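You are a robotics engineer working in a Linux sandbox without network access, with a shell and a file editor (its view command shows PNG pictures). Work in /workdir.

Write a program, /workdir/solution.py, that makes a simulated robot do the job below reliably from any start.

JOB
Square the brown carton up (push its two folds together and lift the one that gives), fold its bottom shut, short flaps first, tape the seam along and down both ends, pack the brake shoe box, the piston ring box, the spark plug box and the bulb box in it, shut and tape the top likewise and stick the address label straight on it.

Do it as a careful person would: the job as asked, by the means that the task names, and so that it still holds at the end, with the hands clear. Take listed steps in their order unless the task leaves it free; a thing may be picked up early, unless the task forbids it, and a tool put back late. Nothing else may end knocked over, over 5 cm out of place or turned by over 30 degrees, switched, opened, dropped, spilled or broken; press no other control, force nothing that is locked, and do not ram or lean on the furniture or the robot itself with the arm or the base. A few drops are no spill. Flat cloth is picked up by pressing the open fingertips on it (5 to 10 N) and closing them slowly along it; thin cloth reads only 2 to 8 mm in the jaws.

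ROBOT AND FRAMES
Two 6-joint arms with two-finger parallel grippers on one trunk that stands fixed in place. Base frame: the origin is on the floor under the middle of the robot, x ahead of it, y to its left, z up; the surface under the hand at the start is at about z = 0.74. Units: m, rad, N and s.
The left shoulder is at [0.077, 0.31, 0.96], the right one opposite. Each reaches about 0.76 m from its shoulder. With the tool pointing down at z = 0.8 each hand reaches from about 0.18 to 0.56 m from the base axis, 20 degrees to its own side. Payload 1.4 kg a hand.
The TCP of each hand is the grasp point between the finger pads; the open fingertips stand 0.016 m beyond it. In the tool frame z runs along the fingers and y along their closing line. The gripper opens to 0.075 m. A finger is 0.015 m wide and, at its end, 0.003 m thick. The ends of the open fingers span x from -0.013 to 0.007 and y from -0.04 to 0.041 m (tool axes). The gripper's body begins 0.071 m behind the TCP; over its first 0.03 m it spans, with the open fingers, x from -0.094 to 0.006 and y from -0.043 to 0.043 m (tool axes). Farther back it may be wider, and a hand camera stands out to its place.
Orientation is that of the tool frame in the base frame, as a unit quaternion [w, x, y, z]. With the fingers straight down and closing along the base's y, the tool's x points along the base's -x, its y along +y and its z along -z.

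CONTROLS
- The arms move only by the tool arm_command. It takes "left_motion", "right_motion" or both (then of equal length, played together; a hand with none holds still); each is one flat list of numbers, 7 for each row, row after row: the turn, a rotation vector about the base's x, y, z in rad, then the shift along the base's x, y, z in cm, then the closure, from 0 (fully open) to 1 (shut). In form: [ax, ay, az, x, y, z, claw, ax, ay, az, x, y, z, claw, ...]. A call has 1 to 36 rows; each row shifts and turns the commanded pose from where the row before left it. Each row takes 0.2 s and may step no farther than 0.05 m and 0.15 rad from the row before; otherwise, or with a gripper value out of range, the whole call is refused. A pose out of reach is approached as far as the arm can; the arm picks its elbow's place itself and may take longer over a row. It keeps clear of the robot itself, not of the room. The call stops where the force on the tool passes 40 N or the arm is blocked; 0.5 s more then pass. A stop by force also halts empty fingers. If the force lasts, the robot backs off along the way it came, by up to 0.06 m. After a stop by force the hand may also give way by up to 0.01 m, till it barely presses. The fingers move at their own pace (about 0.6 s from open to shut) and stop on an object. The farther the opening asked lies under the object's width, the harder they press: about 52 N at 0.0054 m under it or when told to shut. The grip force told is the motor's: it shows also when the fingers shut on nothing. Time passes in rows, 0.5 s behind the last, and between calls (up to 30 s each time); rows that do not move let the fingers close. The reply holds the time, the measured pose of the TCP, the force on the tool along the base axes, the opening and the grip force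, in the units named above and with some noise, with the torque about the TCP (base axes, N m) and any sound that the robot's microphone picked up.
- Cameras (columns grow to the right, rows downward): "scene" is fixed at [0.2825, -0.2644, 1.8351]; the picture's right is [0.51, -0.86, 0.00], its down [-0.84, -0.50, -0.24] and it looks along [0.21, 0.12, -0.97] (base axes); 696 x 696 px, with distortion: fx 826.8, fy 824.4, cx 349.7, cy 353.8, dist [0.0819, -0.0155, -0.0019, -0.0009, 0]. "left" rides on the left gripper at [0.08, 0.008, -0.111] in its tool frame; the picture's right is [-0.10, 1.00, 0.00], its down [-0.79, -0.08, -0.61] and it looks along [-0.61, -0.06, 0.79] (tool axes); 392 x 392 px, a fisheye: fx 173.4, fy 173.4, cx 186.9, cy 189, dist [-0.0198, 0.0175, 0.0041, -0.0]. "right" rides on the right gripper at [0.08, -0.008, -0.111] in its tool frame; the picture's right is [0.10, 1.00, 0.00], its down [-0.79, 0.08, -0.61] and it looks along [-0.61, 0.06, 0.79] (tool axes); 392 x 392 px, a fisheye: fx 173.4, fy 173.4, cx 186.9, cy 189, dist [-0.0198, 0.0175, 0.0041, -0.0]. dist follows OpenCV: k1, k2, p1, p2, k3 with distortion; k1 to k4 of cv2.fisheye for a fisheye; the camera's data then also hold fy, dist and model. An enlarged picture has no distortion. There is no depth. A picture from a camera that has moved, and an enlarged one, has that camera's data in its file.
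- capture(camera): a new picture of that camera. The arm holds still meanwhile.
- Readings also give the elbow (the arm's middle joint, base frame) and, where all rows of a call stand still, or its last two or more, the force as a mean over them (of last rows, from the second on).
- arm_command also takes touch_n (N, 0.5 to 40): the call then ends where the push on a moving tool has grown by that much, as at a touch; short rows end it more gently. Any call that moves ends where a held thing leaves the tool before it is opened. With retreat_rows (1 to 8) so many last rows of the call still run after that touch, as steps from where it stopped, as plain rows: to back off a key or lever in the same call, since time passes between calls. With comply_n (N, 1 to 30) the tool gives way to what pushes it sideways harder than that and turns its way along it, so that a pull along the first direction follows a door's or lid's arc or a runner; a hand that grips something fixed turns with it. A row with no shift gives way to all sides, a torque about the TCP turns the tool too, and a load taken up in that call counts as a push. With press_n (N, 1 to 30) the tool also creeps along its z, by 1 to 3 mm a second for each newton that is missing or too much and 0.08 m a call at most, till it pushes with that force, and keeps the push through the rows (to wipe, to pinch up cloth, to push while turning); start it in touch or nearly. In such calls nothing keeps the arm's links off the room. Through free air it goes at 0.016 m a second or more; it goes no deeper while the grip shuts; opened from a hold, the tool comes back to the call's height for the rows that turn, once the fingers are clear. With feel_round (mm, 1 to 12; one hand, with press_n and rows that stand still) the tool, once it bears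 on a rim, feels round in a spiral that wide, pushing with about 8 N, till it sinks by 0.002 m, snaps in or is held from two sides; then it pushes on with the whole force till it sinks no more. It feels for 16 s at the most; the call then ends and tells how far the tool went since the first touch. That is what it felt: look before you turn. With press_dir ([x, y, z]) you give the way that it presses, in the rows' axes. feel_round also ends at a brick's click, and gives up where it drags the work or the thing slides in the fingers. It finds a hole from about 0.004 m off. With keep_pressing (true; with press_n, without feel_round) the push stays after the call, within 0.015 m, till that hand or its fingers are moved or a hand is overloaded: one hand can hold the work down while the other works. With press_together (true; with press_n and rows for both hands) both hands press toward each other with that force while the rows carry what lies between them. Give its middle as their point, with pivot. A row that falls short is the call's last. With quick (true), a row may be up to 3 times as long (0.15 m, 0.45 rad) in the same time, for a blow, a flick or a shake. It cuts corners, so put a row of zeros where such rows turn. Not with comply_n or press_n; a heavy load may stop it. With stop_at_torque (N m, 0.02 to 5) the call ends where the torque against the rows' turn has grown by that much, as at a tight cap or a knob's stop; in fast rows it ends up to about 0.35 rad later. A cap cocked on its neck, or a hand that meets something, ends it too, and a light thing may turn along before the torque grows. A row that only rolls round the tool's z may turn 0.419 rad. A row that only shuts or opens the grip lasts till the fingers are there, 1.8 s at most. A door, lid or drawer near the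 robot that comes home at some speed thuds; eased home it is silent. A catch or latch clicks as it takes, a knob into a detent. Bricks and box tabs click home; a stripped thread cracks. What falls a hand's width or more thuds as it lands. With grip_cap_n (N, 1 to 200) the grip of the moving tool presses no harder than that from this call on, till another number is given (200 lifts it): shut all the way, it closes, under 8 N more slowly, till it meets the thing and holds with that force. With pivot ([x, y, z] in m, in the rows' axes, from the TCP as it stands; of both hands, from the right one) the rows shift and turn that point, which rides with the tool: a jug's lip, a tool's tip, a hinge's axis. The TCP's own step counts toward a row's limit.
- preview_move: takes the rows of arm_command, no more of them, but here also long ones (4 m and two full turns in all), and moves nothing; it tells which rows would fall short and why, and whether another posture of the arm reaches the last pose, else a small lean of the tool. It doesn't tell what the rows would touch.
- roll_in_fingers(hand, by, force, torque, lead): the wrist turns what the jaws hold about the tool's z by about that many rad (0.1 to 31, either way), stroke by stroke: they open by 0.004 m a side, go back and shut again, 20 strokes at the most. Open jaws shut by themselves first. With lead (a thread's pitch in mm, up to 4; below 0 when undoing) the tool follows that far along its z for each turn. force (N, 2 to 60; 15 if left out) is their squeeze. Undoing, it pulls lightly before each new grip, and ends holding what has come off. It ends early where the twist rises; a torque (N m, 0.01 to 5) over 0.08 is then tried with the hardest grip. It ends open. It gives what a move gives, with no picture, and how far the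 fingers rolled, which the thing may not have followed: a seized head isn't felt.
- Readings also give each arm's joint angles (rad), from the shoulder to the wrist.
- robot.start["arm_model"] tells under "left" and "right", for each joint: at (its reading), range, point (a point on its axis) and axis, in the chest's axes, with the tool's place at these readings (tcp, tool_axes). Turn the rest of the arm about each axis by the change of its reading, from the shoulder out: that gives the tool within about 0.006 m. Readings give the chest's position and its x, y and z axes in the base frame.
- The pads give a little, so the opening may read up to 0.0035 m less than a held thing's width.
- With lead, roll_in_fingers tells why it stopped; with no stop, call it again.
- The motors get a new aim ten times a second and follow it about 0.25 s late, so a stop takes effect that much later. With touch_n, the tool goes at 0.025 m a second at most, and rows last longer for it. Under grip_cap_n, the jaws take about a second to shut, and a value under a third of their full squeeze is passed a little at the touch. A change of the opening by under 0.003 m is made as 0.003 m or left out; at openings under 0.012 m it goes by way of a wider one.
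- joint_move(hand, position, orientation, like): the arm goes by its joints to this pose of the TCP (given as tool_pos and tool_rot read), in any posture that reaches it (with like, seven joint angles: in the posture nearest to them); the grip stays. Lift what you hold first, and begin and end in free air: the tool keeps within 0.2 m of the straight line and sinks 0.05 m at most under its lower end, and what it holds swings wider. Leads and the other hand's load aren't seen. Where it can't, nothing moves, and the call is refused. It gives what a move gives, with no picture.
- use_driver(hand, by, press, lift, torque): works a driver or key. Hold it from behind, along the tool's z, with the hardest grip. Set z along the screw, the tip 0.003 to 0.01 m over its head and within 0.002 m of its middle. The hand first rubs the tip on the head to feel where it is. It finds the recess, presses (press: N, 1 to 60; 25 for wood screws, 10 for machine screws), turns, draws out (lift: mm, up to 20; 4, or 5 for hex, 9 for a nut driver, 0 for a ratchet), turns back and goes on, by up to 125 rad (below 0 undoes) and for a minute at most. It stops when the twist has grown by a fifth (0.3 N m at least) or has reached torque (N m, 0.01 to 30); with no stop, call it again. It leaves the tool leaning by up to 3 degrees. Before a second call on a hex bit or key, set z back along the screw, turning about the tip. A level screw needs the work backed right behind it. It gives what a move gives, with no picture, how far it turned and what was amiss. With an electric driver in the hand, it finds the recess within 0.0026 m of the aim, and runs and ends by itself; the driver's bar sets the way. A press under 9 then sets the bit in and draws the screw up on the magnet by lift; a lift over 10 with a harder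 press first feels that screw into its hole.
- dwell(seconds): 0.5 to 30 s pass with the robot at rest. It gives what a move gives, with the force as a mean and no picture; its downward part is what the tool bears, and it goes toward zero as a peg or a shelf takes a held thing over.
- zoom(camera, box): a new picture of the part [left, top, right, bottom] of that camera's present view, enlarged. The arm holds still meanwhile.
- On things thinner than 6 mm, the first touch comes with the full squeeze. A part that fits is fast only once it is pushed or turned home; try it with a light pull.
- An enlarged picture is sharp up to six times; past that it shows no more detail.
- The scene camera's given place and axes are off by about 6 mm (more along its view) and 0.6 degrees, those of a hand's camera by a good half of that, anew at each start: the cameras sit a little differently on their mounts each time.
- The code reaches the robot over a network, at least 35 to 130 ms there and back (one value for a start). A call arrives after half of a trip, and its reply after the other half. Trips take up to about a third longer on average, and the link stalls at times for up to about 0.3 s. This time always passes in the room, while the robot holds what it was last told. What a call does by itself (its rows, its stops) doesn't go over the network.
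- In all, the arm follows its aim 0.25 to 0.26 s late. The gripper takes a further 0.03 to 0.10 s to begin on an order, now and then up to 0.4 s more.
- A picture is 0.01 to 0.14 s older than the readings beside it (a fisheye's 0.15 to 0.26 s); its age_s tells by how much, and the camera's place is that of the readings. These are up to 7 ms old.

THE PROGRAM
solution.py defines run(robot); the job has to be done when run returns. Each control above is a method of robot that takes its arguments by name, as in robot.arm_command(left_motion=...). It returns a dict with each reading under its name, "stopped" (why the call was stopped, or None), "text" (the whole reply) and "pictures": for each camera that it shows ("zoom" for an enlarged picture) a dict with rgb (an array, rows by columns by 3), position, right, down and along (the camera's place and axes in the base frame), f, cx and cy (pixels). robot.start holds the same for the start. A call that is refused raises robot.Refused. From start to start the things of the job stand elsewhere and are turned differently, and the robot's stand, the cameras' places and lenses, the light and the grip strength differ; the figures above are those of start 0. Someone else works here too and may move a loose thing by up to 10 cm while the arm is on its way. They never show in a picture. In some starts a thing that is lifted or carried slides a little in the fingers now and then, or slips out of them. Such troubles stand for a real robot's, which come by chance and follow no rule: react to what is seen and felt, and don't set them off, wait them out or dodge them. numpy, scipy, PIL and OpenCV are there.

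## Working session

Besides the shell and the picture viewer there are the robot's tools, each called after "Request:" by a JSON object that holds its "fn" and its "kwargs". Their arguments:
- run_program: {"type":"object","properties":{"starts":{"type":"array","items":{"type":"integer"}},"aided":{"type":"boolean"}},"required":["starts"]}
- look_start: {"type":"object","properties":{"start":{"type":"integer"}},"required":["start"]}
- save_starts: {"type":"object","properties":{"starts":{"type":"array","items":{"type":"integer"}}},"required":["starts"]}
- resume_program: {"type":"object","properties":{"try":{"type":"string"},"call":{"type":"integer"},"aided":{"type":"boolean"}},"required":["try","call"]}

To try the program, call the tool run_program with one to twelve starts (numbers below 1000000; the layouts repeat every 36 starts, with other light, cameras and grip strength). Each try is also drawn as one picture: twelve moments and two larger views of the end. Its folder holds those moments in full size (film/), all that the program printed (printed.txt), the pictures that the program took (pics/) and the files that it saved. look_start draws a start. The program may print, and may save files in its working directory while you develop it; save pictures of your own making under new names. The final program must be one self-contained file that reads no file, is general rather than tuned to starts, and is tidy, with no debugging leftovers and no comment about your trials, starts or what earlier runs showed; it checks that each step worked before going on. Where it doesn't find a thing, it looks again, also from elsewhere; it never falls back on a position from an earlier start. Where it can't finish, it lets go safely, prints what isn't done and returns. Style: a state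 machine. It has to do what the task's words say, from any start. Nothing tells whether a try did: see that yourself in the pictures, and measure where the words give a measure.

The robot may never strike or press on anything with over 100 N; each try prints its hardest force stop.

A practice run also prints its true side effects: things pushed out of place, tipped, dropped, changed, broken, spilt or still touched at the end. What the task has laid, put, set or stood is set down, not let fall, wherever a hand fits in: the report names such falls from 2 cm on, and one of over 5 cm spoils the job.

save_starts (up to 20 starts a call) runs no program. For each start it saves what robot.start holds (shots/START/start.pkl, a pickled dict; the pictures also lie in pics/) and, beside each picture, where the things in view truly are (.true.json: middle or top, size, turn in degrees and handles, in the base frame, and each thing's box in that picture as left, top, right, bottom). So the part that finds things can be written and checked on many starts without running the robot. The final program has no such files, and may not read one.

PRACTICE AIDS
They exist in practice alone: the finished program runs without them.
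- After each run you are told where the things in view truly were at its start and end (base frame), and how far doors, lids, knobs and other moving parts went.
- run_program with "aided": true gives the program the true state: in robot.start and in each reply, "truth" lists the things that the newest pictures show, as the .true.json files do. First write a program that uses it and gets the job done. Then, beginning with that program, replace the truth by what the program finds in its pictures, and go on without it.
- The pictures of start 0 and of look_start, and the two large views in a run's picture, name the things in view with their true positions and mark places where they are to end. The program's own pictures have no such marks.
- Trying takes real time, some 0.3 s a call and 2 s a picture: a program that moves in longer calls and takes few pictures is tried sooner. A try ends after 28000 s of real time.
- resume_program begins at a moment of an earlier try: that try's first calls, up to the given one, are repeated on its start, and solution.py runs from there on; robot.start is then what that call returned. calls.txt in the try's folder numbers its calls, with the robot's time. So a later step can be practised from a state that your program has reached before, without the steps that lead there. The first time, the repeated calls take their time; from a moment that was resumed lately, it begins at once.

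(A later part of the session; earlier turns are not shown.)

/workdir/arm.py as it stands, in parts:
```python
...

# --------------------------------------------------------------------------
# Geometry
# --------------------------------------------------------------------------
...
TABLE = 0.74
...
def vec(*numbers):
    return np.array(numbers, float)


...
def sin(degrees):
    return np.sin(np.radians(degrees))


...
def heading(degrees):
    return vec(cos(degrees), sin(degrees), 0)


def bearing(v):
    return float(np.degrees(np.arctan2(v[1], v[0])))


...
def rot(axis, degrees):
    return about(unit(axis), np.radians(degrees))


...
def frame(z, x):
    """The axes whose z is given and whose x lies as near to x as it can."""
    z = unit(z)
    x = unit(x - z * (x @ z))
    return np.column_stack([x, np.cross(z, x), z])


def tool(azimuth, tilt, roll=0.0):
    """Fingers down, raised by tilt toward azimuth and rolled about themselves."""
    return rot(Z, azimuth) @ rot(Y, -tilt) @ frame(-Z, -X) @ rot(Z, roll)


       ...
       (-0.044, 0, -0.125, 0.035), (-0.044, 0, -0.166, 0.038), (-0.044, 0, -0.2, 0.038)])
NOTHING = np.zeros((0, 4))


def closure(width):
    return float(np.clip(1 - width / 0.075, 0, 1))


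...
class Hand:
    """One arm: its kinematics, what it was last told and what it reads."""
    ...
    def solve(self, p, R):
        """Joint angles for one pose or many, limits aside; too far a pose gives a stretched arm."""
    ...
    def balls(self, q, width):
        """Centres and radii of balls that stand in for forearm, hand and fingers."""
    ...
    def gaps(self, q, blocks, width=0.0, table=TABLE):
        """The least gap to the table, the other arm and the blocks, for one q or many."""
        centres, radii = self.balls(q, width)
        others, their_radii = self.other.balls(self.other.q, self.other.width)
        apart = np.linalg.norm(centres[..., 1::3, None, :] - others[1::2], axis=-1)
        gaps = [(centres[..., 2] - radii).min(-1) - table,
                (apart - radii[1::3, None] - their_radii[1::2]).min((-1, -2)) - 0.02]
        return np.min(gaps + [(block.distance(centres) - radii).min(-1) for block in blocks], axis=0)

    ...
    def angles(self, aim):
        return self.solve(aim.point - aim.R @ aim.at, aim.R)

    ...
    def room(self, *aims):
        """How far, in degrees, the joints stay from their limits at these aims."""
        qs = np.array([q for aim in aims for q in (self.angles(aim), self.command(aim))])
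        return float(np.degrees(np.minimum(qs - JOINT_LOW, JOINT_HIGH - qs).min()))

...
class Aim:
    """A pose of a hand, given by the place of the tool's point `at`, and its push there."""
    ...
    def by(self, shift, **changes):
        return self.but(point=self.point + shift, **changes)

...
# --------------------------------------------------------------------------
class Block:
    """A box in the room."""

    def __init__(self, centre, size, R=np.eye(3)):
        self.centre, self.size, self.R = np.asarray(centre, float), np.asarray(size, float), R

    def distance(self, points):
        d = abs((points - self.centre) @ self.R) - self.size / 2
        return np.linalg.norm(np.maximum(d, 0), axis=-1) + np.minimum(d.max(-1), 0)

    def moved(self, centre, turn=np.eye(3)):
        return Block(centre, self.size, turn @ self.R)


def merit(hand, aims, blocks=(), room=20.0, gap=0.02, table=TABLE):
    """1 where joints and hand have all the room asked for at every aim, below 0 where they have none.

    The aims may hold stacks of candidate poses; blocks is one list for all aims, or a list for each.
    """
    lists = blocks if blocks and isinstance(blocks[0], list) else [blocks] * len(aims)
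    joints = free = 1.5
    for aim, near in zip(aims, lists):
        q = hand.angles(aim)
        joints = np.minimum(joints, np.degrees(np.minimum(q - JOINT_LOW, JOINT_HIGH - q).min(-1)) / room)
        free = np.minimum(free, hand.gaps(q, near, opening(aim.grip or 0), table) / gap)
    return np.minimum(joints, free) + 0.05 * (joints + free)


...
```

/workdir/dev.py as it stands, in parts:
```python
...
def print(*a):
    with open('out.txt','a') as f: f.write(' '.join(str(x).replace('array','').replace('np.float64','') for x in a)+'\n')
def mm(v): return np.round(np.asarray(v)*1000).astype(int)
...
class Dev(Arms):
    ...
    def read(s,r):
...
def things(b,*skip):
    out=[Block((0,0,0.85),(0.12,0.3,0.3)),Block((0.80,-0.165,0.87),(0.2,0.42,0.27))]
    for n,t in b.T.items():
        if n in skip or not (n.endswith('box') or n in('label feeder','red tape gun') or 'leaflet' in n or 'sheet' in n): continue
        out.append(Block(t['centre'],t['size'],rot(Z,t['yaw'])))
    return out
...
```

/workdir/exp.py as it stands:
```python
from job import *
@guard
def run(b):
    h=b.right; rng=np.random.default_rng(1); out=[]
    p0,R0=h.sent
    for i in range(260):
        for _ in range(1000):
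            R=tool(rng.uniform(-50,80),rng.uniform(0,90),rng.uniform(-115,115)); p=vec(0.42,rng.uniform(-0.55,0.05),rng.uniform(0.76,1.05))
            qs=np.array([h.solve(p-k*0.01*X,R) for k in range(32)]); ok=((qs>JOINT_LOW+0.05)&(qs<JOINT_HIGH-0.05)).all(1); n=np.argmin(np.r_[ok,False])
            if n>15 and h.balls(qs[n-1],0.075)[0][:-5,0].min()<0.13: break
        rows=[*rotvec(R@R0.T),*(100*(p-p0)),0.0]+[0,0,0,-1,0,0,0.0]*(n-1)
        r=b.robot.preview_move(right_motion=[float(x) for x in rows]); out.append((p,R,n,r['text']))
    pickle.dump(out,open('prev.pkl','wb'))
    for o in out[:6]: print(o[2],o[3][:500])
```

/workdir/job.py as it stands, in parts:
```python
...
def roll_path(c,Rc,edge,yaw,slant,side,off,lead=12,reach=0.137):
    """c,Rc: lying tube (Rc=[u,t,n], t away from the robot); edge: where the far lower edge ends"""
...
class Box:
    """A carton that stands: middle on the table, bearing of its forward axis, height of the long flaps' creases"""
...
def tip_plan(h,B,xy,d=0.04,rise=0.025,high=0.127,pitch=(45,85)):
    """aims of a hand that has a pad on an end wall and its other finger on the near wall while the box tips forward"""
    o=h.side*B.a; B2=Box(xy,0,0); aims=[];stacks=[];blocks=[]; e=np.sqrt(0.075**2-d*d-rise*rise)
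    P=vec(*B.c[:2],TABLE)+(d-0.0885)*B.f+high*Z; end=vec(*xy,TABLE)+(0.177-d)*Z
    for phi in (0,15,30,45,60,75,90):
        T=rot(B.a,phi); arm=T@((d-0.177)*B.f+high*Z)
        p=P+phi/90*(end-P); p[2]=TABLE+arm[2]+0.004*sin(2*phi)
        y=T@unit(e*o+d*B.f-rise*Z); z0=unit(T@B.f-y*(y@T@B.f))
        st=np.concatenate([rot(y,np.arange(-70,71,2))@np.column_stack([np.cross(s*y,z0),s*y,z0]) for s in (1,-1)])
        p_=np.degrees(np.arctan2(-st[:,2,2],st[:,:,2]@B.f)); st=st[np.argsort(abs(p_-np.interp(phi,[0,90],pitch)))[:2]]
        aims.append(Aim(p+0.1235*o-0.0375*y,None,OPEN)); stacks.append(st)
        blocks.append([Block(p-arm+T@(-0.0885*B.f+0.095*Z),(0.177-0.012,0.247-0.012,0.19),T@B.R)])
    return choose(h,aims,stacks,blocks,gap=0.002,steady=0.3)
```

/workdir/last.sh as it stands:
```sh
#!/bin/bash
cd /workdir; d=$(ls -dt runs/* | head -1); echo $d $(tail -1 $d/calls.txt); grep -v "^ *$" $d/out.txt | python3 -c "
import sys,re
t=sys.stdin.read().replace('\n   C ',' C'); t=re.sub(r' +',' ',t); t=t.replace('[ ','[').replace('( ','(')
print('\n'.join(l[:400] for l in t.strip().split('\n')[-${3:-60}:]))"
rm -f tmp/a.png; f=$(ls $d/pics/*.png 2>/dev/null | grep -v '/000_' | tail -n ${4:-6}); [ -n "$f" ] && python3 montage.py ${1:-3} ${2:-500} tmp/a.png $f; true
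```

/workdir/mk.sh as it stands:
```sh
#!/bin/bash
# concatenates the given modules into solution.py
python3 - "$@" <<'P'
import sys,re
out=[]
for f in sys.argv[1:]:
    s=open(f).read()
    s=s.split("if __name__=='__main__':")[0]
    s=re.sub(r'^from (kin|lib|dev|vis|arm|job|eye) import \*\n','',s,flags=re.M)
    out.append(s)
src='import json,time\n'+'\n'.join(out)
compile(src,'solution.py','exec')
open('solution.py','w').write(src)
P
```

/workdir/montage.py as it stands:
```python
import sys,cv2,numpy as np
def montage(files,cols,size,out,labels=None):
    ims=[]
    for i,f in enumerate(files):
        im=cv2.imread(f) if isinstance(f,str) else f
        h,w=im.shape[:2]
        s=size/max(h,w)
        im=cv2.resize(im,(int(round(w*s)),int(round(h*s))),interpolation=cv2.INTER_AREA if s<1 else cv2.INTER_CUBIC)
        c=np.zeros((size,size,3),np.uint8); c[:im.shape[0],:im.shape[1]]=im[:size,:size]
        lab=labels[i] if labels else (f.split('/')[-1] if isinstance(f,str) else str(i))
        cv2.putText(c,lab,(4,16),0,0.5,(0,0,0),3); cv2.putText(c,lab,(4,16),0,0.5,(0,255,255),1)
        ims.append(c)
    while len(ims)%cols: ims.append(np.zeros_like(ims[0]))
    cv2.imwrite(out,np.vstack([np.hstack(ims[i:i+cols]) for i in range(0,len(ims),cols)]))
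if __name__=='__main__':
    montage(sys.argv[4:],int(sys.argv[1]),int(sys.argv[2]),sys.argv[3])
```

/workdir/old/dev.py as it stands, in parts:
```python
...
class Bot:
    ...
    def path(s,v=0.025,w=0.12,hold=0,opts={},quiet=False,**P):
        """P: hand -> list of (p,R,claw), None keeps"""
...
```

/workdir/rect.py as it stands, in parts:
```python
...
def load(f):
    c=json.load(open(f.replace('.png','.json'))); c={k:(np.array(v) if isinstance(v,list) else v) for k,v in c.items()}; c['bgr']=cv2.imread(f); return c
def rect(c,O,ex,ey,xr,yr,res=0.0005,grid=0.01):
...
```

```bash
cd /workdir; cat > tmp/t.py <<'E'
import sys,re; sys.path.insert(0,'/workdir')
from job import *
import builtins; P=builtins.print
from scipy.optimize import minimize
from collections import Counter
L,R=Hand('left'),Hand('right')
D=pickle.load(open('runs/055_start20/prev.pkl','rb')); edge=[];free=[];why=Counter()
for p,Rm,n,t in D:
    m=re.search(r'\(row (\d+): ([^;]*); short by ([\d.]+)',t)
    if not m: free.append(R.solve(p-(n-1)*0.01*X,Rm)); continue
    why[m[2]]+=1; k=int(m[1])-1
    if 'body' in m[2] and k>0 and float(m[3])<0.02: edge.append(R.solve(p-(k*0.01-0.003)*X,Rm))
P(why,len(edge),len(free))
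ce,r=R.balls(np.array(edge),0.075); cf,_=R.balls(np.array(free),0.075); ce,cf,r=ce[:,:-5],cf[:,:-5],r[:-5]
def gap(c,v):
    plate=Block((v[0]-0.2,0,v[1]-0.3),(0.4,2*v[2],0.6)); 
    cyl=np.hypot(np.hypot(c[...,0]-v[5],c[...,1]+0.3),np.maximum(c[...,2]-v[4],0))-v[3]
    return np.minimum((plate.distance(c)-r).min(-1),(cyl-r).min(-1))
f=lambda v: np.abs(gap(ce,v)).sum()+np.maximum(-gap(cf,v),0).sum()
res=min((minimize(f,np.array([0.12,0.89,0.36,0.05,1.0,0.06])+0.02*np.random.randn(6),method='Nelder-Mead',options=dict(maxiter=1500)) for _ in range(4)),key=lambda r:r.fun)
P(res.x,res.fun); g=gap(ce,res.x); P(np.percentile(g,[0,5,25,50,75,95,100]),np.percentile(gap(cf,res.x),[0,5,25]))
for i in np.argsort(-g)[:8]: P(round(g[i],3),np.degrees(edge[i]).round(),ce[i][np.argmin(ce[i][:,0]-r)],np.argmin(ce[i][:,0]-r))
E
python3 tmp/t.py
```

```text
Counter({"the arm would meet the robot's body": 135, 'the arm would meet the other arm': 35}) 135 90
[0.166 0.859 0.432 0.071 0.968 0.041] 1.3007752517326707
[-0.023 -0.012 -0.004  0.     0.006  0.019  0.119] [-0.013  0.001  0.021]
0.119 [101.  -7. 106.  81. 125.  -9.] [-0.004 -0.071  1.197] 33
0.115 [100. -11. 130.  15. 156. -29.] [-0.013 -0.051  1.112] 33
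0.114 [101. -10. 150. -26. 166. -87.] [-0.017 -0.073  1.043] 33
0.092 [101. -17. 134.  30. 150.  84.] [-0.011 -0.09   1.106] 33
0.022 [ 30. -41. 145.  62.  88.  53.] [ 0.059 -0.185  1.015] 30
0.021 [-49. -26. 134.  76.  73.   6.] [ 0.097 -0.299  1.066] 30
0.02 [ 61.   6. 136.  63. 153.  16.] [ 0.14  -0.09   1.015] 33
0.019 [101.  -3. 148.   6. 158. -11.] [-0.014 -0.086  1.   ] 33
```

```bash
cd /workdir; python3 - <<'E'
s=open('arm.py').read()
blk=s[s.index("class Block:"):s.index("def merit(")]
s=s.replace(blk,"")
s=s.replace('''# --------------------------------------------------------------------------
# The arms''',blk+'''# --------------------------------------------------------------------------
# The arms''')
s=s.replace("NOTHING = np.zeros((0, 4))\n","""NOTHING = np.zeros((0, 4))
BODY = [Block((0, 0, 0.72), (0.31, 0.84, 0.3)), Block((-0.02, 0, 1.1), (0.12, 0.12, 0.6)),
        Block((0.05, 0.3, 0.92), (0.13, 0.13, 0.2)), Block((0.05, -0.3, 0.92), (0.13, 0.13, 0.2))]
""")
s=s.replace('''The least gap to the table, the other arm and the blocks''','''The least gap to the table, the robot itself and the blocks''')
s=s.replace("""        return np.min(gaps + [(block""","""        gaps += [(part.distance(centres[..., :-5, :]) - radii[:-5]).min(-1) - 0.01 for part in BODY]
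        return np.min(gaps + [(block""")
open('arm.py','w').write(s)
s=open('job.py').read()
s=s.replace("st=st[np.argsort(abs(p_-np.interp(phi,[0,90],pitch)))[:2]]","st=st[abs(p_-np.interp(phi,[0,90],pitch))<3]")
open('job.py','w').write(s)
s=open('dev.py').read()
s=s.replace("out=[Block((0,0,0.85),(0.12,0.3,0.3)),Block(","out=[Block(")
open('dev.py','w').write(s)
E
cat > tmp/t.py <<'E'
import sys; sys.path.insert(0,'/workdir')
from job import *
import builtins; P=builtins.print
L,R=Hand('left'),Hand('right'); L.other,R.other=R,L
R.q=R.angles(Aim(vec(0.3,-0.6,1),tool(-30,30)));R.width=0;L.q=L.angles(Aim(vec(0.3,0.6,1),tool(30,30)));L.width=0
for yaw in (0,8):
  for xy in ((0.41,-0.1),(0.44,-0.1),(0.41,-0.05)):
    for pitch in ((42,84),(52,84)):
      B=Box(xy,yaw,0.927); o=[]
      for h in (L,R):
        l,m=tip_plan(h,B,(0.48,-0.1),pitch=pitch); a=l[0].by(0.03*h.side*B.a-0.02*B.f); o.append(([round(h.room(a)) for a in l[::2]],mm(h.gaps(h.angles(a),[],0.075))))
      P(yaw,xy,pitch,o)
  t=heading(yaw); Rc=np.column_stack([np.cross(t,Z),t,Z])
  for end in ((0.48,-0.1),(0.48,-0.14),(0.51,-0.1)):
    res=[]
    for s in (20,30,40,50):
        for o in (-0.08,-0.04,0,0.04):
            p=[x[0] for x in roll_path(vec(*end,0.8285),Rc,vec(0.41,-0.13,TABLE)-0.0885*heading(18),18,s,-1,o,reach=0.054)]
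            p=[p[0].by(-0.045*p[0].R[:,2])]+p
            res.append((round(float(merit(L,p)),2),s,o,[round(L.room(a)) for a in p[::3]]))
    P('    ',end,sorted(res,reverse=True)[:3])
E
python3 tmp/t.py | sed 's/np.float64//g; s/np.int64//g'
```

```text
0 (0.41, -0.1) (42, 84) [([32, 55, 59, 37], (16)), ([19, 48, 43, 28], (16))]
0 (0.41, -0.1) (52, 84) [([40, 62, 56, 37], (30)), ([28, 48, 40, 28], (30))]
0 (0.44, -0.1) (42, 84) [([37, 59, 57, 37], (45)), ([25, 48, 43, 28], (45))]
0 (0.44, -0.1) (52, 84) [([46, 67, 55, 37], (56)), ([34, 48, 39, 28], (56))]
0 (0.41, -0.05) (42, 84) [([25, 51, 58, 37], (16)), ([18, 46, 46, 28], (16))]
0 (0.41, -0.05) (52, 84) [([34, 59, 55, 37], (30)), ([27, 51, 42, 28], (30))]
     (0.48, -0.1) [(1.61, 30, 0, [29, 47, 37, 32]), (1.56, 20, -0.08, [30, 41, 33, 40]), (1.42, 20, -0.04, [35, 40, 26, 29])]
     (0.48, -0.14) [(1.65, 40, 0.04, [31, 55, 40, 34]), (1.65, 30, 0, [35, 47, 37, 32]), (1.65, 20, -0.08, [35, 40, 33, 40])]
     (0.51, -0.1) [(1.61, 30, 0, [29, 49, 37, 32]), (1.57, 20, -0.08, [29, 42, 33, 40]), (1.45, 40, 0.04, [26, 57, 40, 34])]
8 (0.41, -0.1) (42, 84) [([32, 51, 64, 48], (-8)), ([27, 43, 34, 16], (46))]
8 (0.41, -0.1) (52, 84) [([39, 57, 62, 48], (11)), ([36, 44, 30, 16], (58))]
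8 (0.44, -0.1) (42, 84) [([36, 55, 63, 48], (18)), ([34, 43, 33, 16], (76))]
8 (0.44, -0.1) (52, 84) [([44, 61, 61, 48], (32)), ([42, 44, 29, 16], (86))]
8 (0.41, -0.05) (42, 84) [([24, 47, 64, 48], (-8)), ([25, 46, 36, 16], (46))]
8 (0.41, -0.05) (52, 84) [([31, 53, 62, 48], (11)), ([34, 47, 32, 16], (58))]
     (0.48, -0.1) [(1.65, 40, 0.04, [33, 52, 40, 34]), (1.65, 30, 0, [36, 44, 37, 32]), (1.55, 30, -0.04, [33, 44, 45, 51])]
     (0.48, -0.14) [(1.65, 40, 0.04, [39, 51, 40, 34]), (1.65, 40, 0, [33, 52, 58, 53]), (1.65, 30, 0, [34, 43, 37, 32])]
     (0.51, -0.1) [(1.65, 40, 0.04, [33, 53, 40, 34]), (1.65, 30, 0, [38, 45, 37, 32]), (1.65, 30, -0.04, [32, 46, 45, 51])]
```

```bash
cd /workdir; sed -i 's/(0.39,-0.125),-bearing(B.f))/(0.42,-0.11),4-bearing(B.f))/; s/pitch=(42,84)/pitch=(50,86)/; s/vec(0.38,-0.13,TABLE)/vec(0.41,-0.13,TABLE)/' exp.py; ./mk.sh arm.py dev.py job.py exp.py
```

```text
(no output)
```

Request:
{"fn": "resume_program", "kwargs": {"try": "051_start20", "call": 218, "aided": true}}

```text
start 20: the program ran to its end; ended at 598 s after 260 calls; force stops 0; side effects: none; picture: runs/056_start20/film.png
truly, at the start (base frame, m): brown carton middle [0.45, -0.165, 0.742], turned -90.0 degrees; brake shoe box middle [0.313, 0.063, 0.758], turned -77.0 degrees; brown carton inside top [0.405, -0.165, 0.828], turned -90.0 degrees; piston ring box middle [0.407, 0.212, 0.75], turned 168.0 degrees; spark plug box middle [0.509, 0.239, 0.752], turned 155.0 degrees; bulb box middle [0.638, -0.043, 0.759], turned 2.0 degrees; address label middle [0.635, 0.15, 0.815], turned -90.0 degrees; brown carton front bottom flap middle [0.356, -0.165, 0.742], turned to 0.0 degrees (shut 90.0, open 0.0); brown carton left bottom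 flap middle [0.36, -0.13, 0.749], turned to 0.0 degrees (shut 90.0, open 0.0); brown carton left wall middle [0.45, -0.13, 0.749], turned to 2.0 degrees (shut 90.0, open 0.0); brown carton back bottom flap middle [0.356, -0.335, 0.752], turned to 0.0 degrees (shut 90.0, open 0.0); brown carton back wall middle [0.45, -0.335, 0.752], turned to 178.0 degrees (shut 90.0, open 0.0); brown carton left top flap middle [0.54, -0.13, 0.749], turned to 0.0 degrees (shut 90.0, open 0.0); brown carton front top flap middle [0.544, -0.165, 0.742], turned to 0.0 degrees (shut 90.0, open 0.0); brown carton back top flap middle [0.544, -0.335, 0.752], turned to 0.0 degrees (shut 90.0, open 0.0); label feeder middle [0.661, 0.15, 0.777], turned -90.0 degrees
truly, at the end (base frame, m): brown carton middle [0.453, -0.118, 0.876], turned 111.0 degrees; brake shoe box middle [0.313, 0.063, 0.758], turned -77.0 degrees; brown carton inside top [0.372, -0.149, 0.921], turned 111.0 degrees; piston ring box middle [0.407, 0.212, 0.75], turned 168.0 degrees; spark plug box middle [0.509, 0.239, 0.752], turned 155.0 degrees; bulb box middle [0.638, -0.043, 0.759], turned 2.0 degrees; address label middle [0.635, 0.15, 0.815], turned -90.0 degrees; brown carton left wall middle [0.414, -0.261, 0.876], turned to 88.1 degrees (shut 90.0, open 0.0); brown carton left bottom flap middle [0.4, -0.22, 0.923], turned to 90.0 degrees (shut 90.0, open 0.0); red tape gun middle [0.405, -0.48, 0.769], turned 44.0 degrees; brown carton left top flap middle [0.414, -0.26, 0.787], turned to 0.5 degrees (shut 90.0, open 0.0); brown carton back bottom flap middle [0.329, -0.16, 0.927], turned to 90.3 degrees (shut 90.0, open 0.0); brown carton front bottom flap middle [0.413, -0.134, 0.927], turned to 90.3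 degrees (shut 90.0, open 0.0); brown carton back wall middle [0.289, -0.175, 0.876], turned to 91.9 degrees (shut 90.0, open 0.0); brown carton right wall middle [0.328, -0.033, 0.876], turned to 88.1 degrees (shut 90.0, open 0.0); brown carton back top flap middle [0.29, -0.175, 0.783], turned to 1.3 degrees (shut 90.0, open 0.0)
truly, parts that move: brown carton front bottom flap turns from 90 (shut) to 0 (open) degrees: 0 at the start, 0 to 90.3 on the way, 90.3 at the end; brown carton left bottom flap turns from 90 (shut) to 0 (open) degrees: 0 at the start, 0 to 90 on the way, 90 at the end; brown carton left wall turns from 90 (shut) to 0 (open) degrees: 2 at the start, 2 to 88.1 on the way, 88.1 at the end; brown carton back bottom flap turns from 90 (shut) to 0 (open) degrees: 0 at the start, 0 to 90.3 on the way, 90.3 at the end; brown carton back wall turns from 90 (shut) to 0 (open) degrees: 178 at the start, 91.9 to 178 on the way, 91.9 at the end; brown carton left top flap turns from 90 (shut) to 0 (open) degrees: 0 at the start, 0 to 0.5 on the way, 0.5 at the end; brown carton front top flap turns from 90 (shut) to 0 (open) degrees: 0 at the start, 0 to 0 on the way, 0 at the end; brown carton back top flap turns from 90 (shut) to 0 (open) degrees: 0 at the start, 0 to 1.3 on the way, 1.3 at the end
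```

```bash
cd /workdir; ./last.sh 2 450 40 2
```

```text
runs/056_start20 478 598.2 s preview_move
resumed 051_start20 209 dt -0.10 d 0.009
32 right hand would fall short: row 19, 20, 21, 22, 23, 24, 25, 26, 27, 28, 29, 30, 31, 32 (row 19: the arm would meet the robot's body; short by 0.011 m and 0.0 rad; no clear posture reaches the last pose from here)
32 right hand would fall short: row 23, 24, 25, 26, 27, 28, 29, 30, 31, 32 (row 23: the arm would meet the robot's body; short by 0.004 m and 0.0 rad; no clear posture reaches the last pose from here)
32 every row is in reach
30 right hand would fall short: row 21, 22, 23, 24, 25, 26, 27, 28, 29, 30 (row 21: the arm would meet the robot's body; short by 0.006 m and 0.0 rad; no clear posture reaches the last pose from here)
27 every row is in reach
23 every row is in reach
```

View /workdir/tmp/a.png

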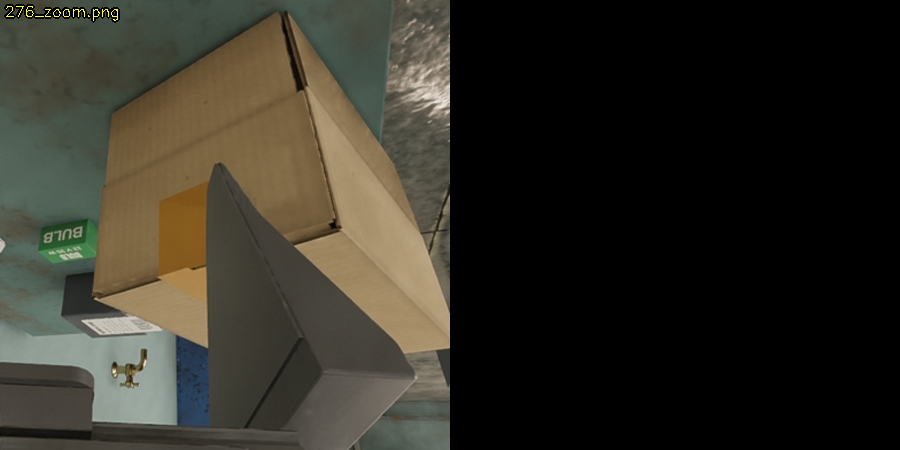

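```bash
cd /workdir; (echo "from job import *"; awk '/^@guard/{p=1} p' runs/054_start20/solution.py) > exp.py; sed -i 's/(0.39,-0.125),-bearing(B.f))/(0.42,-0.11),4-bearing(B.f))/; s/pitch=(42,84)/pitch=(50,86)/; s/vec(0.38,-0.13,TABLE)/vec(0.41,-0.13,TABLE)/' exp.py; ./mk.sh arm.py dev.py job.py exp.py
```

```text
(no output)
```

Request:
{"fn": "resume_program", "kwargs": {"try": "051_start20", "call": 218, "aided": true}}

```text
start 20: the program ran to its end; ended at 635 s after 33 calls; force stops 0; side effects: none; picture: runs/057_start20/film.png
truly, at the start (base frame, m): brown carton middle [0.45, -0.165, 0.742], turned -90.0 degrees; brake shoe box middle [0.313, 0.063, 0.758], turned -77.0 degrees; brown carton inside top [0.405, -0.165, 0.828], turned -90.0 degrees; piston ring box middle [0.407, 0.212, 0.75], turned 168.0 degrees; spark plug box middle [0.509, 0.239, 0.752], turned 155.0 degrees; bulb box middle [0.638, -0.043, 0.759], turned 2.0 degrees; address label middle [0.635, 0.15, 0.815], turned -90.0 degrees; brown carton front bottom flap middle [0.356, -0.165, 0.742], turned to 0.0 degrees (shut 90.0, open 0.0); brown carton left bottom flap middle [0.36, -0.13, 0.749], turned to 0.0 degrees (shut 90.0, open 0.0); brown carton left wall middle [0.45, -0.13, 0.749], turned to 2.0 degrees (shut 90.0, open 0.0); brown carton back bottom flap middle [0.356, -0.335, 0.752], turned to 0.0 degrees (shut 90.0, open 0.0); brown carton back wall middle [0.45, -0.335, 0.752], turned to 178.0 degrees (shut 90.0, open 0.0); brown carton left top flap middle [0.54, -0.13, 0.749], turned to 0.0 degrees (shut 90.0, open 0.0); brown carton front top flap middle [0.544, -0.165, 0.742], turned to 0.0 degrees (shut 90.0, open 0.0); brown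 carton back top flap middle [0.544, -0.335, 0.752], turned to 0.0 degrees (shut 90.0, open 0.0); label feeder middle [0.661, 0.15, 0.777], turned -90.0 degrees
truly, at the end (base frame, m): brown carton middle [0.306, -0.155, 0.792], turned 102.0 degrees; brake shoe box middle [0.313, 0.063, 0.758], turned -77.0 degrees; piston ring box middle [0.407, 0.212, 0.75], turned 168.0 degrees; spark plug box middle [0.509, 0.239, 0.752], turned 155.0 degrees; bulb box middle [0.638, -0.043, 0.759], turned 2.0 degrees; address label middle [0.635, 0.15, 0.815], turned -90.0 degrees; brown carton back top flap middle [0.474, -0.112, 0.886], turned to 0.2 degrees (shut 90.0, open 0.0); brown carton left top flap middle [0.417, -0.252, 0.882], turned to 0.5 degrees (shut 90.0, open 0.0); brown carton right top flap middle [0.364, -0.014, 0.882], turned to 0.0 degrees (shut 90.0, open 0.0); brown carton front top flap middle [0.307, -0.155, 0.886], turned to 1.0 degrees (shut 90.0, open 0.0); brown carton back wall middle [0.474, -0.112, 0.792], turned to 91.9 degrees (shut 90.0, open 0.0); brown carton left wall middle [0.417, -0.252, 0.792], turned to 88.1 degrees (shut 90.0, open 0.0); brown carton right wall middle [0.364, -0.014, 0.792], turned to 88.1 degrees (shut 90.0, open 0.0); red tape gun middle [0.405, -0.48, 0.769], turned 44.0 degrees; brown carton back bottom flap middle [0.432, -0.121, 0.742], turned to 90.1 degrees (shut 90.0, open 0.0); brown carton right bottom flap middle [0.374, -0.056, 0.746], turned to 89.9 degrees (shut 90.0, open 0.0)
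truly, parts that move: brown carton front bottom flap turns from 90 (shut) to 0 (open) degrees: 0 at the start, 0 to 90.3 on the way, 90.2 at the end; brown carton left bottom flap turns from 90 (shut) to 0 (open) degrees: 0 at the start, 0 to 90 on the way, 89.9 at the end; brown carton left wall turns from 90 (shut) to 0 (open) degrees: 2 at the start, 2 to 88.1 on the way, 88.1 at the end; brown carton back bottom flap turns from 90 (shut) to 0 (open) degrees: 0 at the start, 0 to 90.3 on the way, 90.1 at the end; brown carton back wall turns from 90 (shut) to 0 (open) degrees: 178 at the start, 91.9 to 178 on the way, 91.9 at the end; brown carton left top flap turns from 90 (shut) to 0 (open) degrees: 0 at the start, 0 to 0.5 on the way, 0.5 at the end; brown carton front top flap turns from 90 (shut) to 0 (open) degrees: 0 at the start, 0 to 1 on the way, 1 at the end; brown carton back top flap turns from 90 (shut) to 0 (open) degrees: 0 at the start, -5.2 to 13.9 on the way, 0.2 at the end
```

```bash
cd /workdir; ./last.sh 2 450 40 2
```

```text
runs/057_start20 251 634.9 s capture
resumed 051_start20 209 dt -0.10 d 0.009
left straddle 16 (1, 16)
right straddle 14 (-1, 24) C[369 -150 877] y109 p0 C[412 -116 877] y93 p0 C[413 -115 876] y94 p0 
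#218 | l [336 -11 878] e[-2 2 -1] r[0 0 0] F[-3 2 0] | r [355 -225 882] e[4 1 2] r[0 -1 0] F[-3 0 -1]
#219 | l [339 -26 885] e[0 -3 6] r[-1 0 0] F[-3 9 -2] | r [355 -214 885] e[4 1 6] r[1 -1 -1] F[4 -8 0] C[420 -119 877] y95 p0 
#220 | l [365 -26 922] e[4 -3 5] r[-1 -1 0] F[-3 6 -2] | r [383 -213 921] e[9 2 4] r[0 -2 0] F[-4 -2 -2] C[441 -118 895] y95 p15 
#221 | l [387 -25 948] e[2 -4 5] r[-1 -1 0] F[-5 6 -2] | r [404 -211 947] e[6 3 4] r[1 -2 0] F[-4 -2 -2] C[452 -117 904] y95 p31 
#222 | l [411 -23 957] e[0 -2 3] r[0 -1 0] F[-6 6 -2] | r [427 -209 956] e[3 4 3] r[1 -2 0] F[-4 -4 -2] C[410 -119 877] y95 p105 
#223 | l [437 -22 952] e[1 -2 3] r[0 -1 0] F[-7 6 -3] | r [455 -207 952] e[6 5 3] r[1 -2 0] F[-6 -3 -3] C[455 -116 873] y96 p81 
#224 | l [461 -21 933] e[0 -2 3] r[0 -2 -1] F[-8 6 -3] | r [480 -207 932] e[6 5 3] r[1 -3 0] F[-7 -4 -3] C[467 -115 853] y96 p87 
#225 | l [486 -19 904] e[0 -1 7] r[0 -2 -1] F[-8 7 -2] | r [506 -206 909] e[7 5 12] r[1 -3 0] F[-7 -4 0] C[485 -115 829] y96 p90 
#226 | l [486 0 912] e[1 0 -5] r[0 0 1] F[5 -2 0] | r [508 -227 921] e[8 1 4] r[0 -3 -1] F[-9 2 -2] C[484 -115 829] y96 p90 
 !limit right [0. 0. 0. 10. 0. 0.]
(30, -1, 0) 1.65
[39, 45, 45, 49, 42, 37, 32, 30, 32] C[484 -115 829] y96 p90 C[482 -118 832] y95 p92 bt=-5 C[470 -124 843] y95 p104 r2 C[405 -147 846] y99 p118 r2 C[335 -157 851] y103 p133 r2 C[342 -150 848] y106 p143 C[363 -140 834] y105 p153 C[386 -134 819] y104 p160 C[398 -131 807] y104 p169 bt=6 C[407 -128 797] y104 p177 bt=13 C[390 -133 792] y103 p180 C[390 -133 792] y102 p180
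```

View /workdir/tmp/a.png

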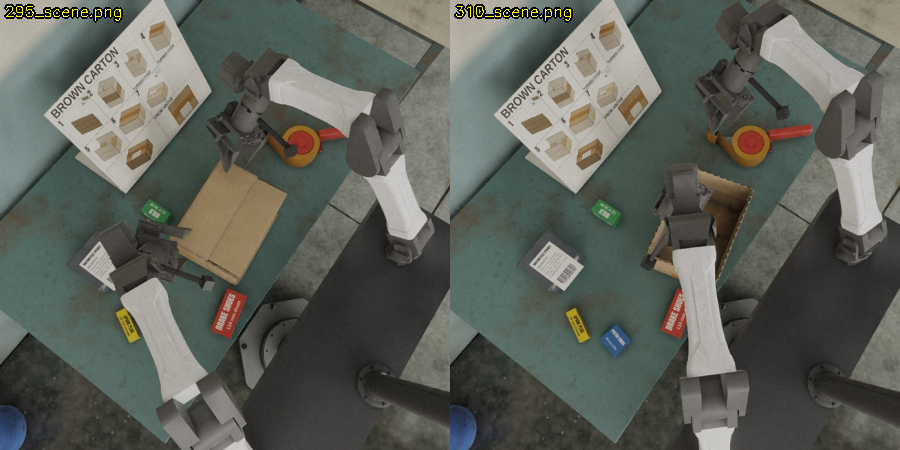

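```bash
cd /workdir; cat > tmp/t.py <<'E'
import sys,json; sys.path.insert(0,'/workdir')
from job import *
import builtins; P=builtins.print
L,R=Hand('left'),Hand('right'); L.other,R.other=R,L
def truth(n):
    T={}
    for c in ('scene','left','right'):
        d=json.load(open('shots/%d/pics/000_%s.true.json'%(n,c))); d=d if isinstance(d,list) else d['things']
        for t in d: T[t['name']]=t
    return T
for n in range(36):
    T=truth(n); o=[]
    for k,t in T.items():
        if not k.endswith('box'): continue
        bl=[Block(u['centre'],u['size'],rot(Z,u['yaw'])) for j,u in T.items() if j!=k and (j.endswith('box') or j=='label feeder')]
        best=[]
        for h in (L,R):
            h.other.q=h.other.angles(Aim(vec(0.3,0.6*h.other.side,1),tool(30*h.other.side,30))); h.other.width=0
            for side in (0,15,30):
                st=np.array([rot(Z,t['yaw']+y)@rot(X,s)@rot(Y,l)@frame(-Z,-X) for y in ((0,90,180,270) if 'ring' in k else (0,180)) for l in range(-60,61,5) for s in {side,-side}])
                a=Aim(vec(*t['centre'][:2],TABLE+0.012+0.035*sin(side)),st,closure(t['size'][1]+0.02)); m=merit(h,[a,a.by(0.04*Z)],bl,room=12,gap=0.005); best.append(m.max())
        if best[0]<0.8: o.append('%s %s y%d az%d: L %s R %s'%(k[:5],mm(t['centre'][:2]),t['yaw'],bearing(np.array(t['centre'])-L.base),np.round(best[:3],1),np.round(best[3:],1)))
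    if o: P(n,' | '.join(o))
    if len([k for k in T if k.endswith('box')])<4: P(n,'missing')
E
python3 tmp/t.py
```

```text
1 spark [728  -3] y-147 az-24: L [-0.2 -0.2 -0.2] R [-0.2 -0.2  0.7]
3 pisto [ 609 -161] y-147 az-40: L [-0.2  1.4  1.6] R [1.6 1.6 1.6]
4 bulb  [ 641 -126] y129 az-36: L [-0.2  1.4  1.6] R [-0.2  1.6  1.6]
10 spark [553 -50] y-141 az-35: L [-0.2  1.6  1.6] R [1.6 1.6 1.6]
13 bulb  [619 -12] y46 az-29: L [-0.2 -0.2  1.6] R [1.6 1.6 1.6]
15 spark [625 -27] y113 az-30: L [-0.3 -0.2  1.4] R [-0.3 -0.2  1.6]
17 spark [573  80] y-93 az-23: L [0.4 1.6 1.6] R [-0.2  1.6  1.6]
22 bulb  [652 -70] y-166 az-32: L [-0.2  0.6  1.6] R [1.6 1.6 1.6]
24 bulb  [578  56] y-124 az-25: L [-0.2  1.6  1.6] R [1.6 1.6 1.6]
27 spark [638 -33] y66 az-29: L [-0.3 -0.3 -0.2] R [1.6 1.6 1.6]
29 pisto [663 -69] y-164 az-31: L [-0.2 -0.2  1.6] R [1.6 1.6 1.6]
33 bulb  [567 -71] y-130 az-36: L [-0.2 -0.2  1.6] R [1.6 1.6 1.6]
35 bulb  [627 -78] y169 az-33: L [-0.2  1.6  1.6] R [1.6 1.6 1.6]
```

```bash
cd /workdir; cat rect.py | head -40; python3 montage.py 6 260 tmp/a.png $(for i in $(seq 0 35); do echo shots/$i/pics/000_scene.png; done)
```

```text
import json,cv2,numpy as np
from dev import project
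def load(f):
    c=json.load(open(f.replace('.png','.json'))); c={k:(np.array(v) if isinstance(v,list) else v) for k,v in c.items()}; c['bgr']=cv2.imread(f); return c
def rect(c,O,ex,ey,xr,yr,res=0.0005,grid=0.01):
    xs=np.arange(xr[0],xr[1],res); ys=np.arange(yr[1],yr[0],-res); Xg,Yg=np.meshgrid(xs,ys)
    P=np.array(O)+Xg.reshape(-1,1)*np.array(ex)+Yg.reshape(-1,1)*np.array(ey); uv=project(c,P).astype(np.float32)
    im=cv2.remap(c['bgr'],uv[:,0].reshape(Xg.shape),uv[:,1].reshape(Xg.shape),cv2.INTER_CUBIC)
    if grid:
        o=im.copy()
        for k in range(-100,100):
            x=int(round((k*grid-xr[0])/res)); y=int(round((yr[1]-k*grid)/res)); col=(255,255,255) if k%5 else (0,255,255)
            cv2.line(o,(x,0),(x,o.shape[0]),col,1); cv2.line(o,(0,y),(o.shape[1],y),col,1)
            if k%5==0: cv2.putText(im,'%d'%round(k*grid*1000),(x+2,12),0,0.45,(0,255,255),1); cv2.putText(im,'%d'%round(k*grid*1000),(2,y-2),0,0.45,(0,255,255),1)
        im=cv2.addWeighted(im,0.8,o,0.2,0)
    return im
```

View /workdir/tmp/a.png

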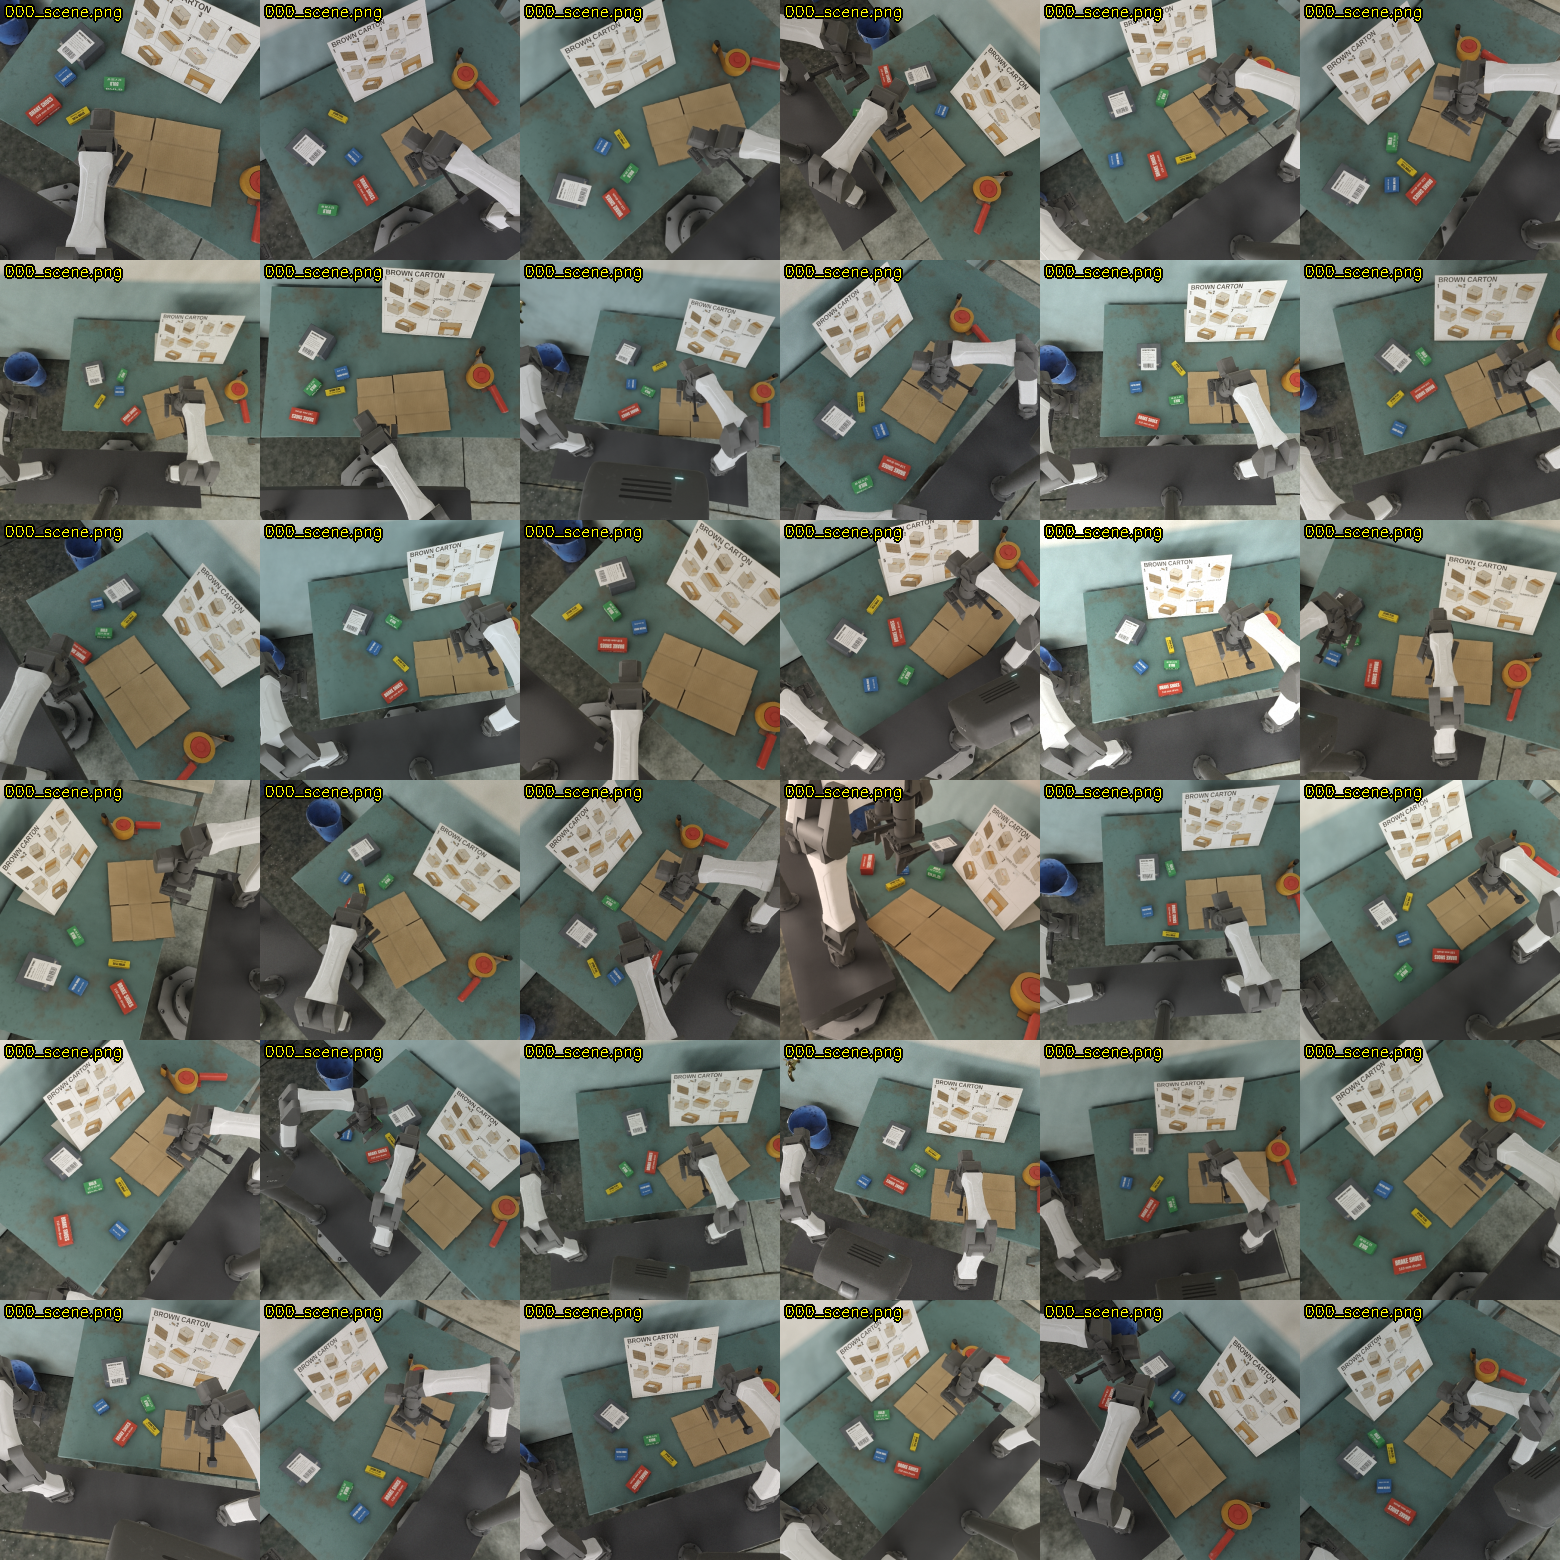

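```bash
cd /workdir; cat > tmp/t.py <<'E'
import sys; sys.path.insert(0,'/workdir')
from rect import *
rows=[]
for n in range(0,20):
    c=load('shots/%d/pics/000_scene.png'%n)
    im=rect(c,(0,0,0.74),(0,-1,0),(1,0,0),(-0.6,0.8),(0.1,0.95),res=0.004,grid=0)
    for y in (0.4,0.2,0,-0.4): cv2.line(im,(int((0.6-y)/0.004),0),(int((0.6-y)/0.004),300),(255,255,255),1)
    for x in (0.2,0.4,0.6): cv2.line(im,(0,int((0.95-x)/0.004)),(400,int((0.95-x)/0.004)),(255,255,255),1)
    cv2.putText(im,str(n),(3,15),0,0.6,(0,255,255),2); rows.append(im)
cv2.imwrite('tmp/a.png',np.vstack([np.hstack(rows[i:i+4]) for i in range(0,20,4)]))
E
python3 tmp/t.py
```

```text
(no output)
```

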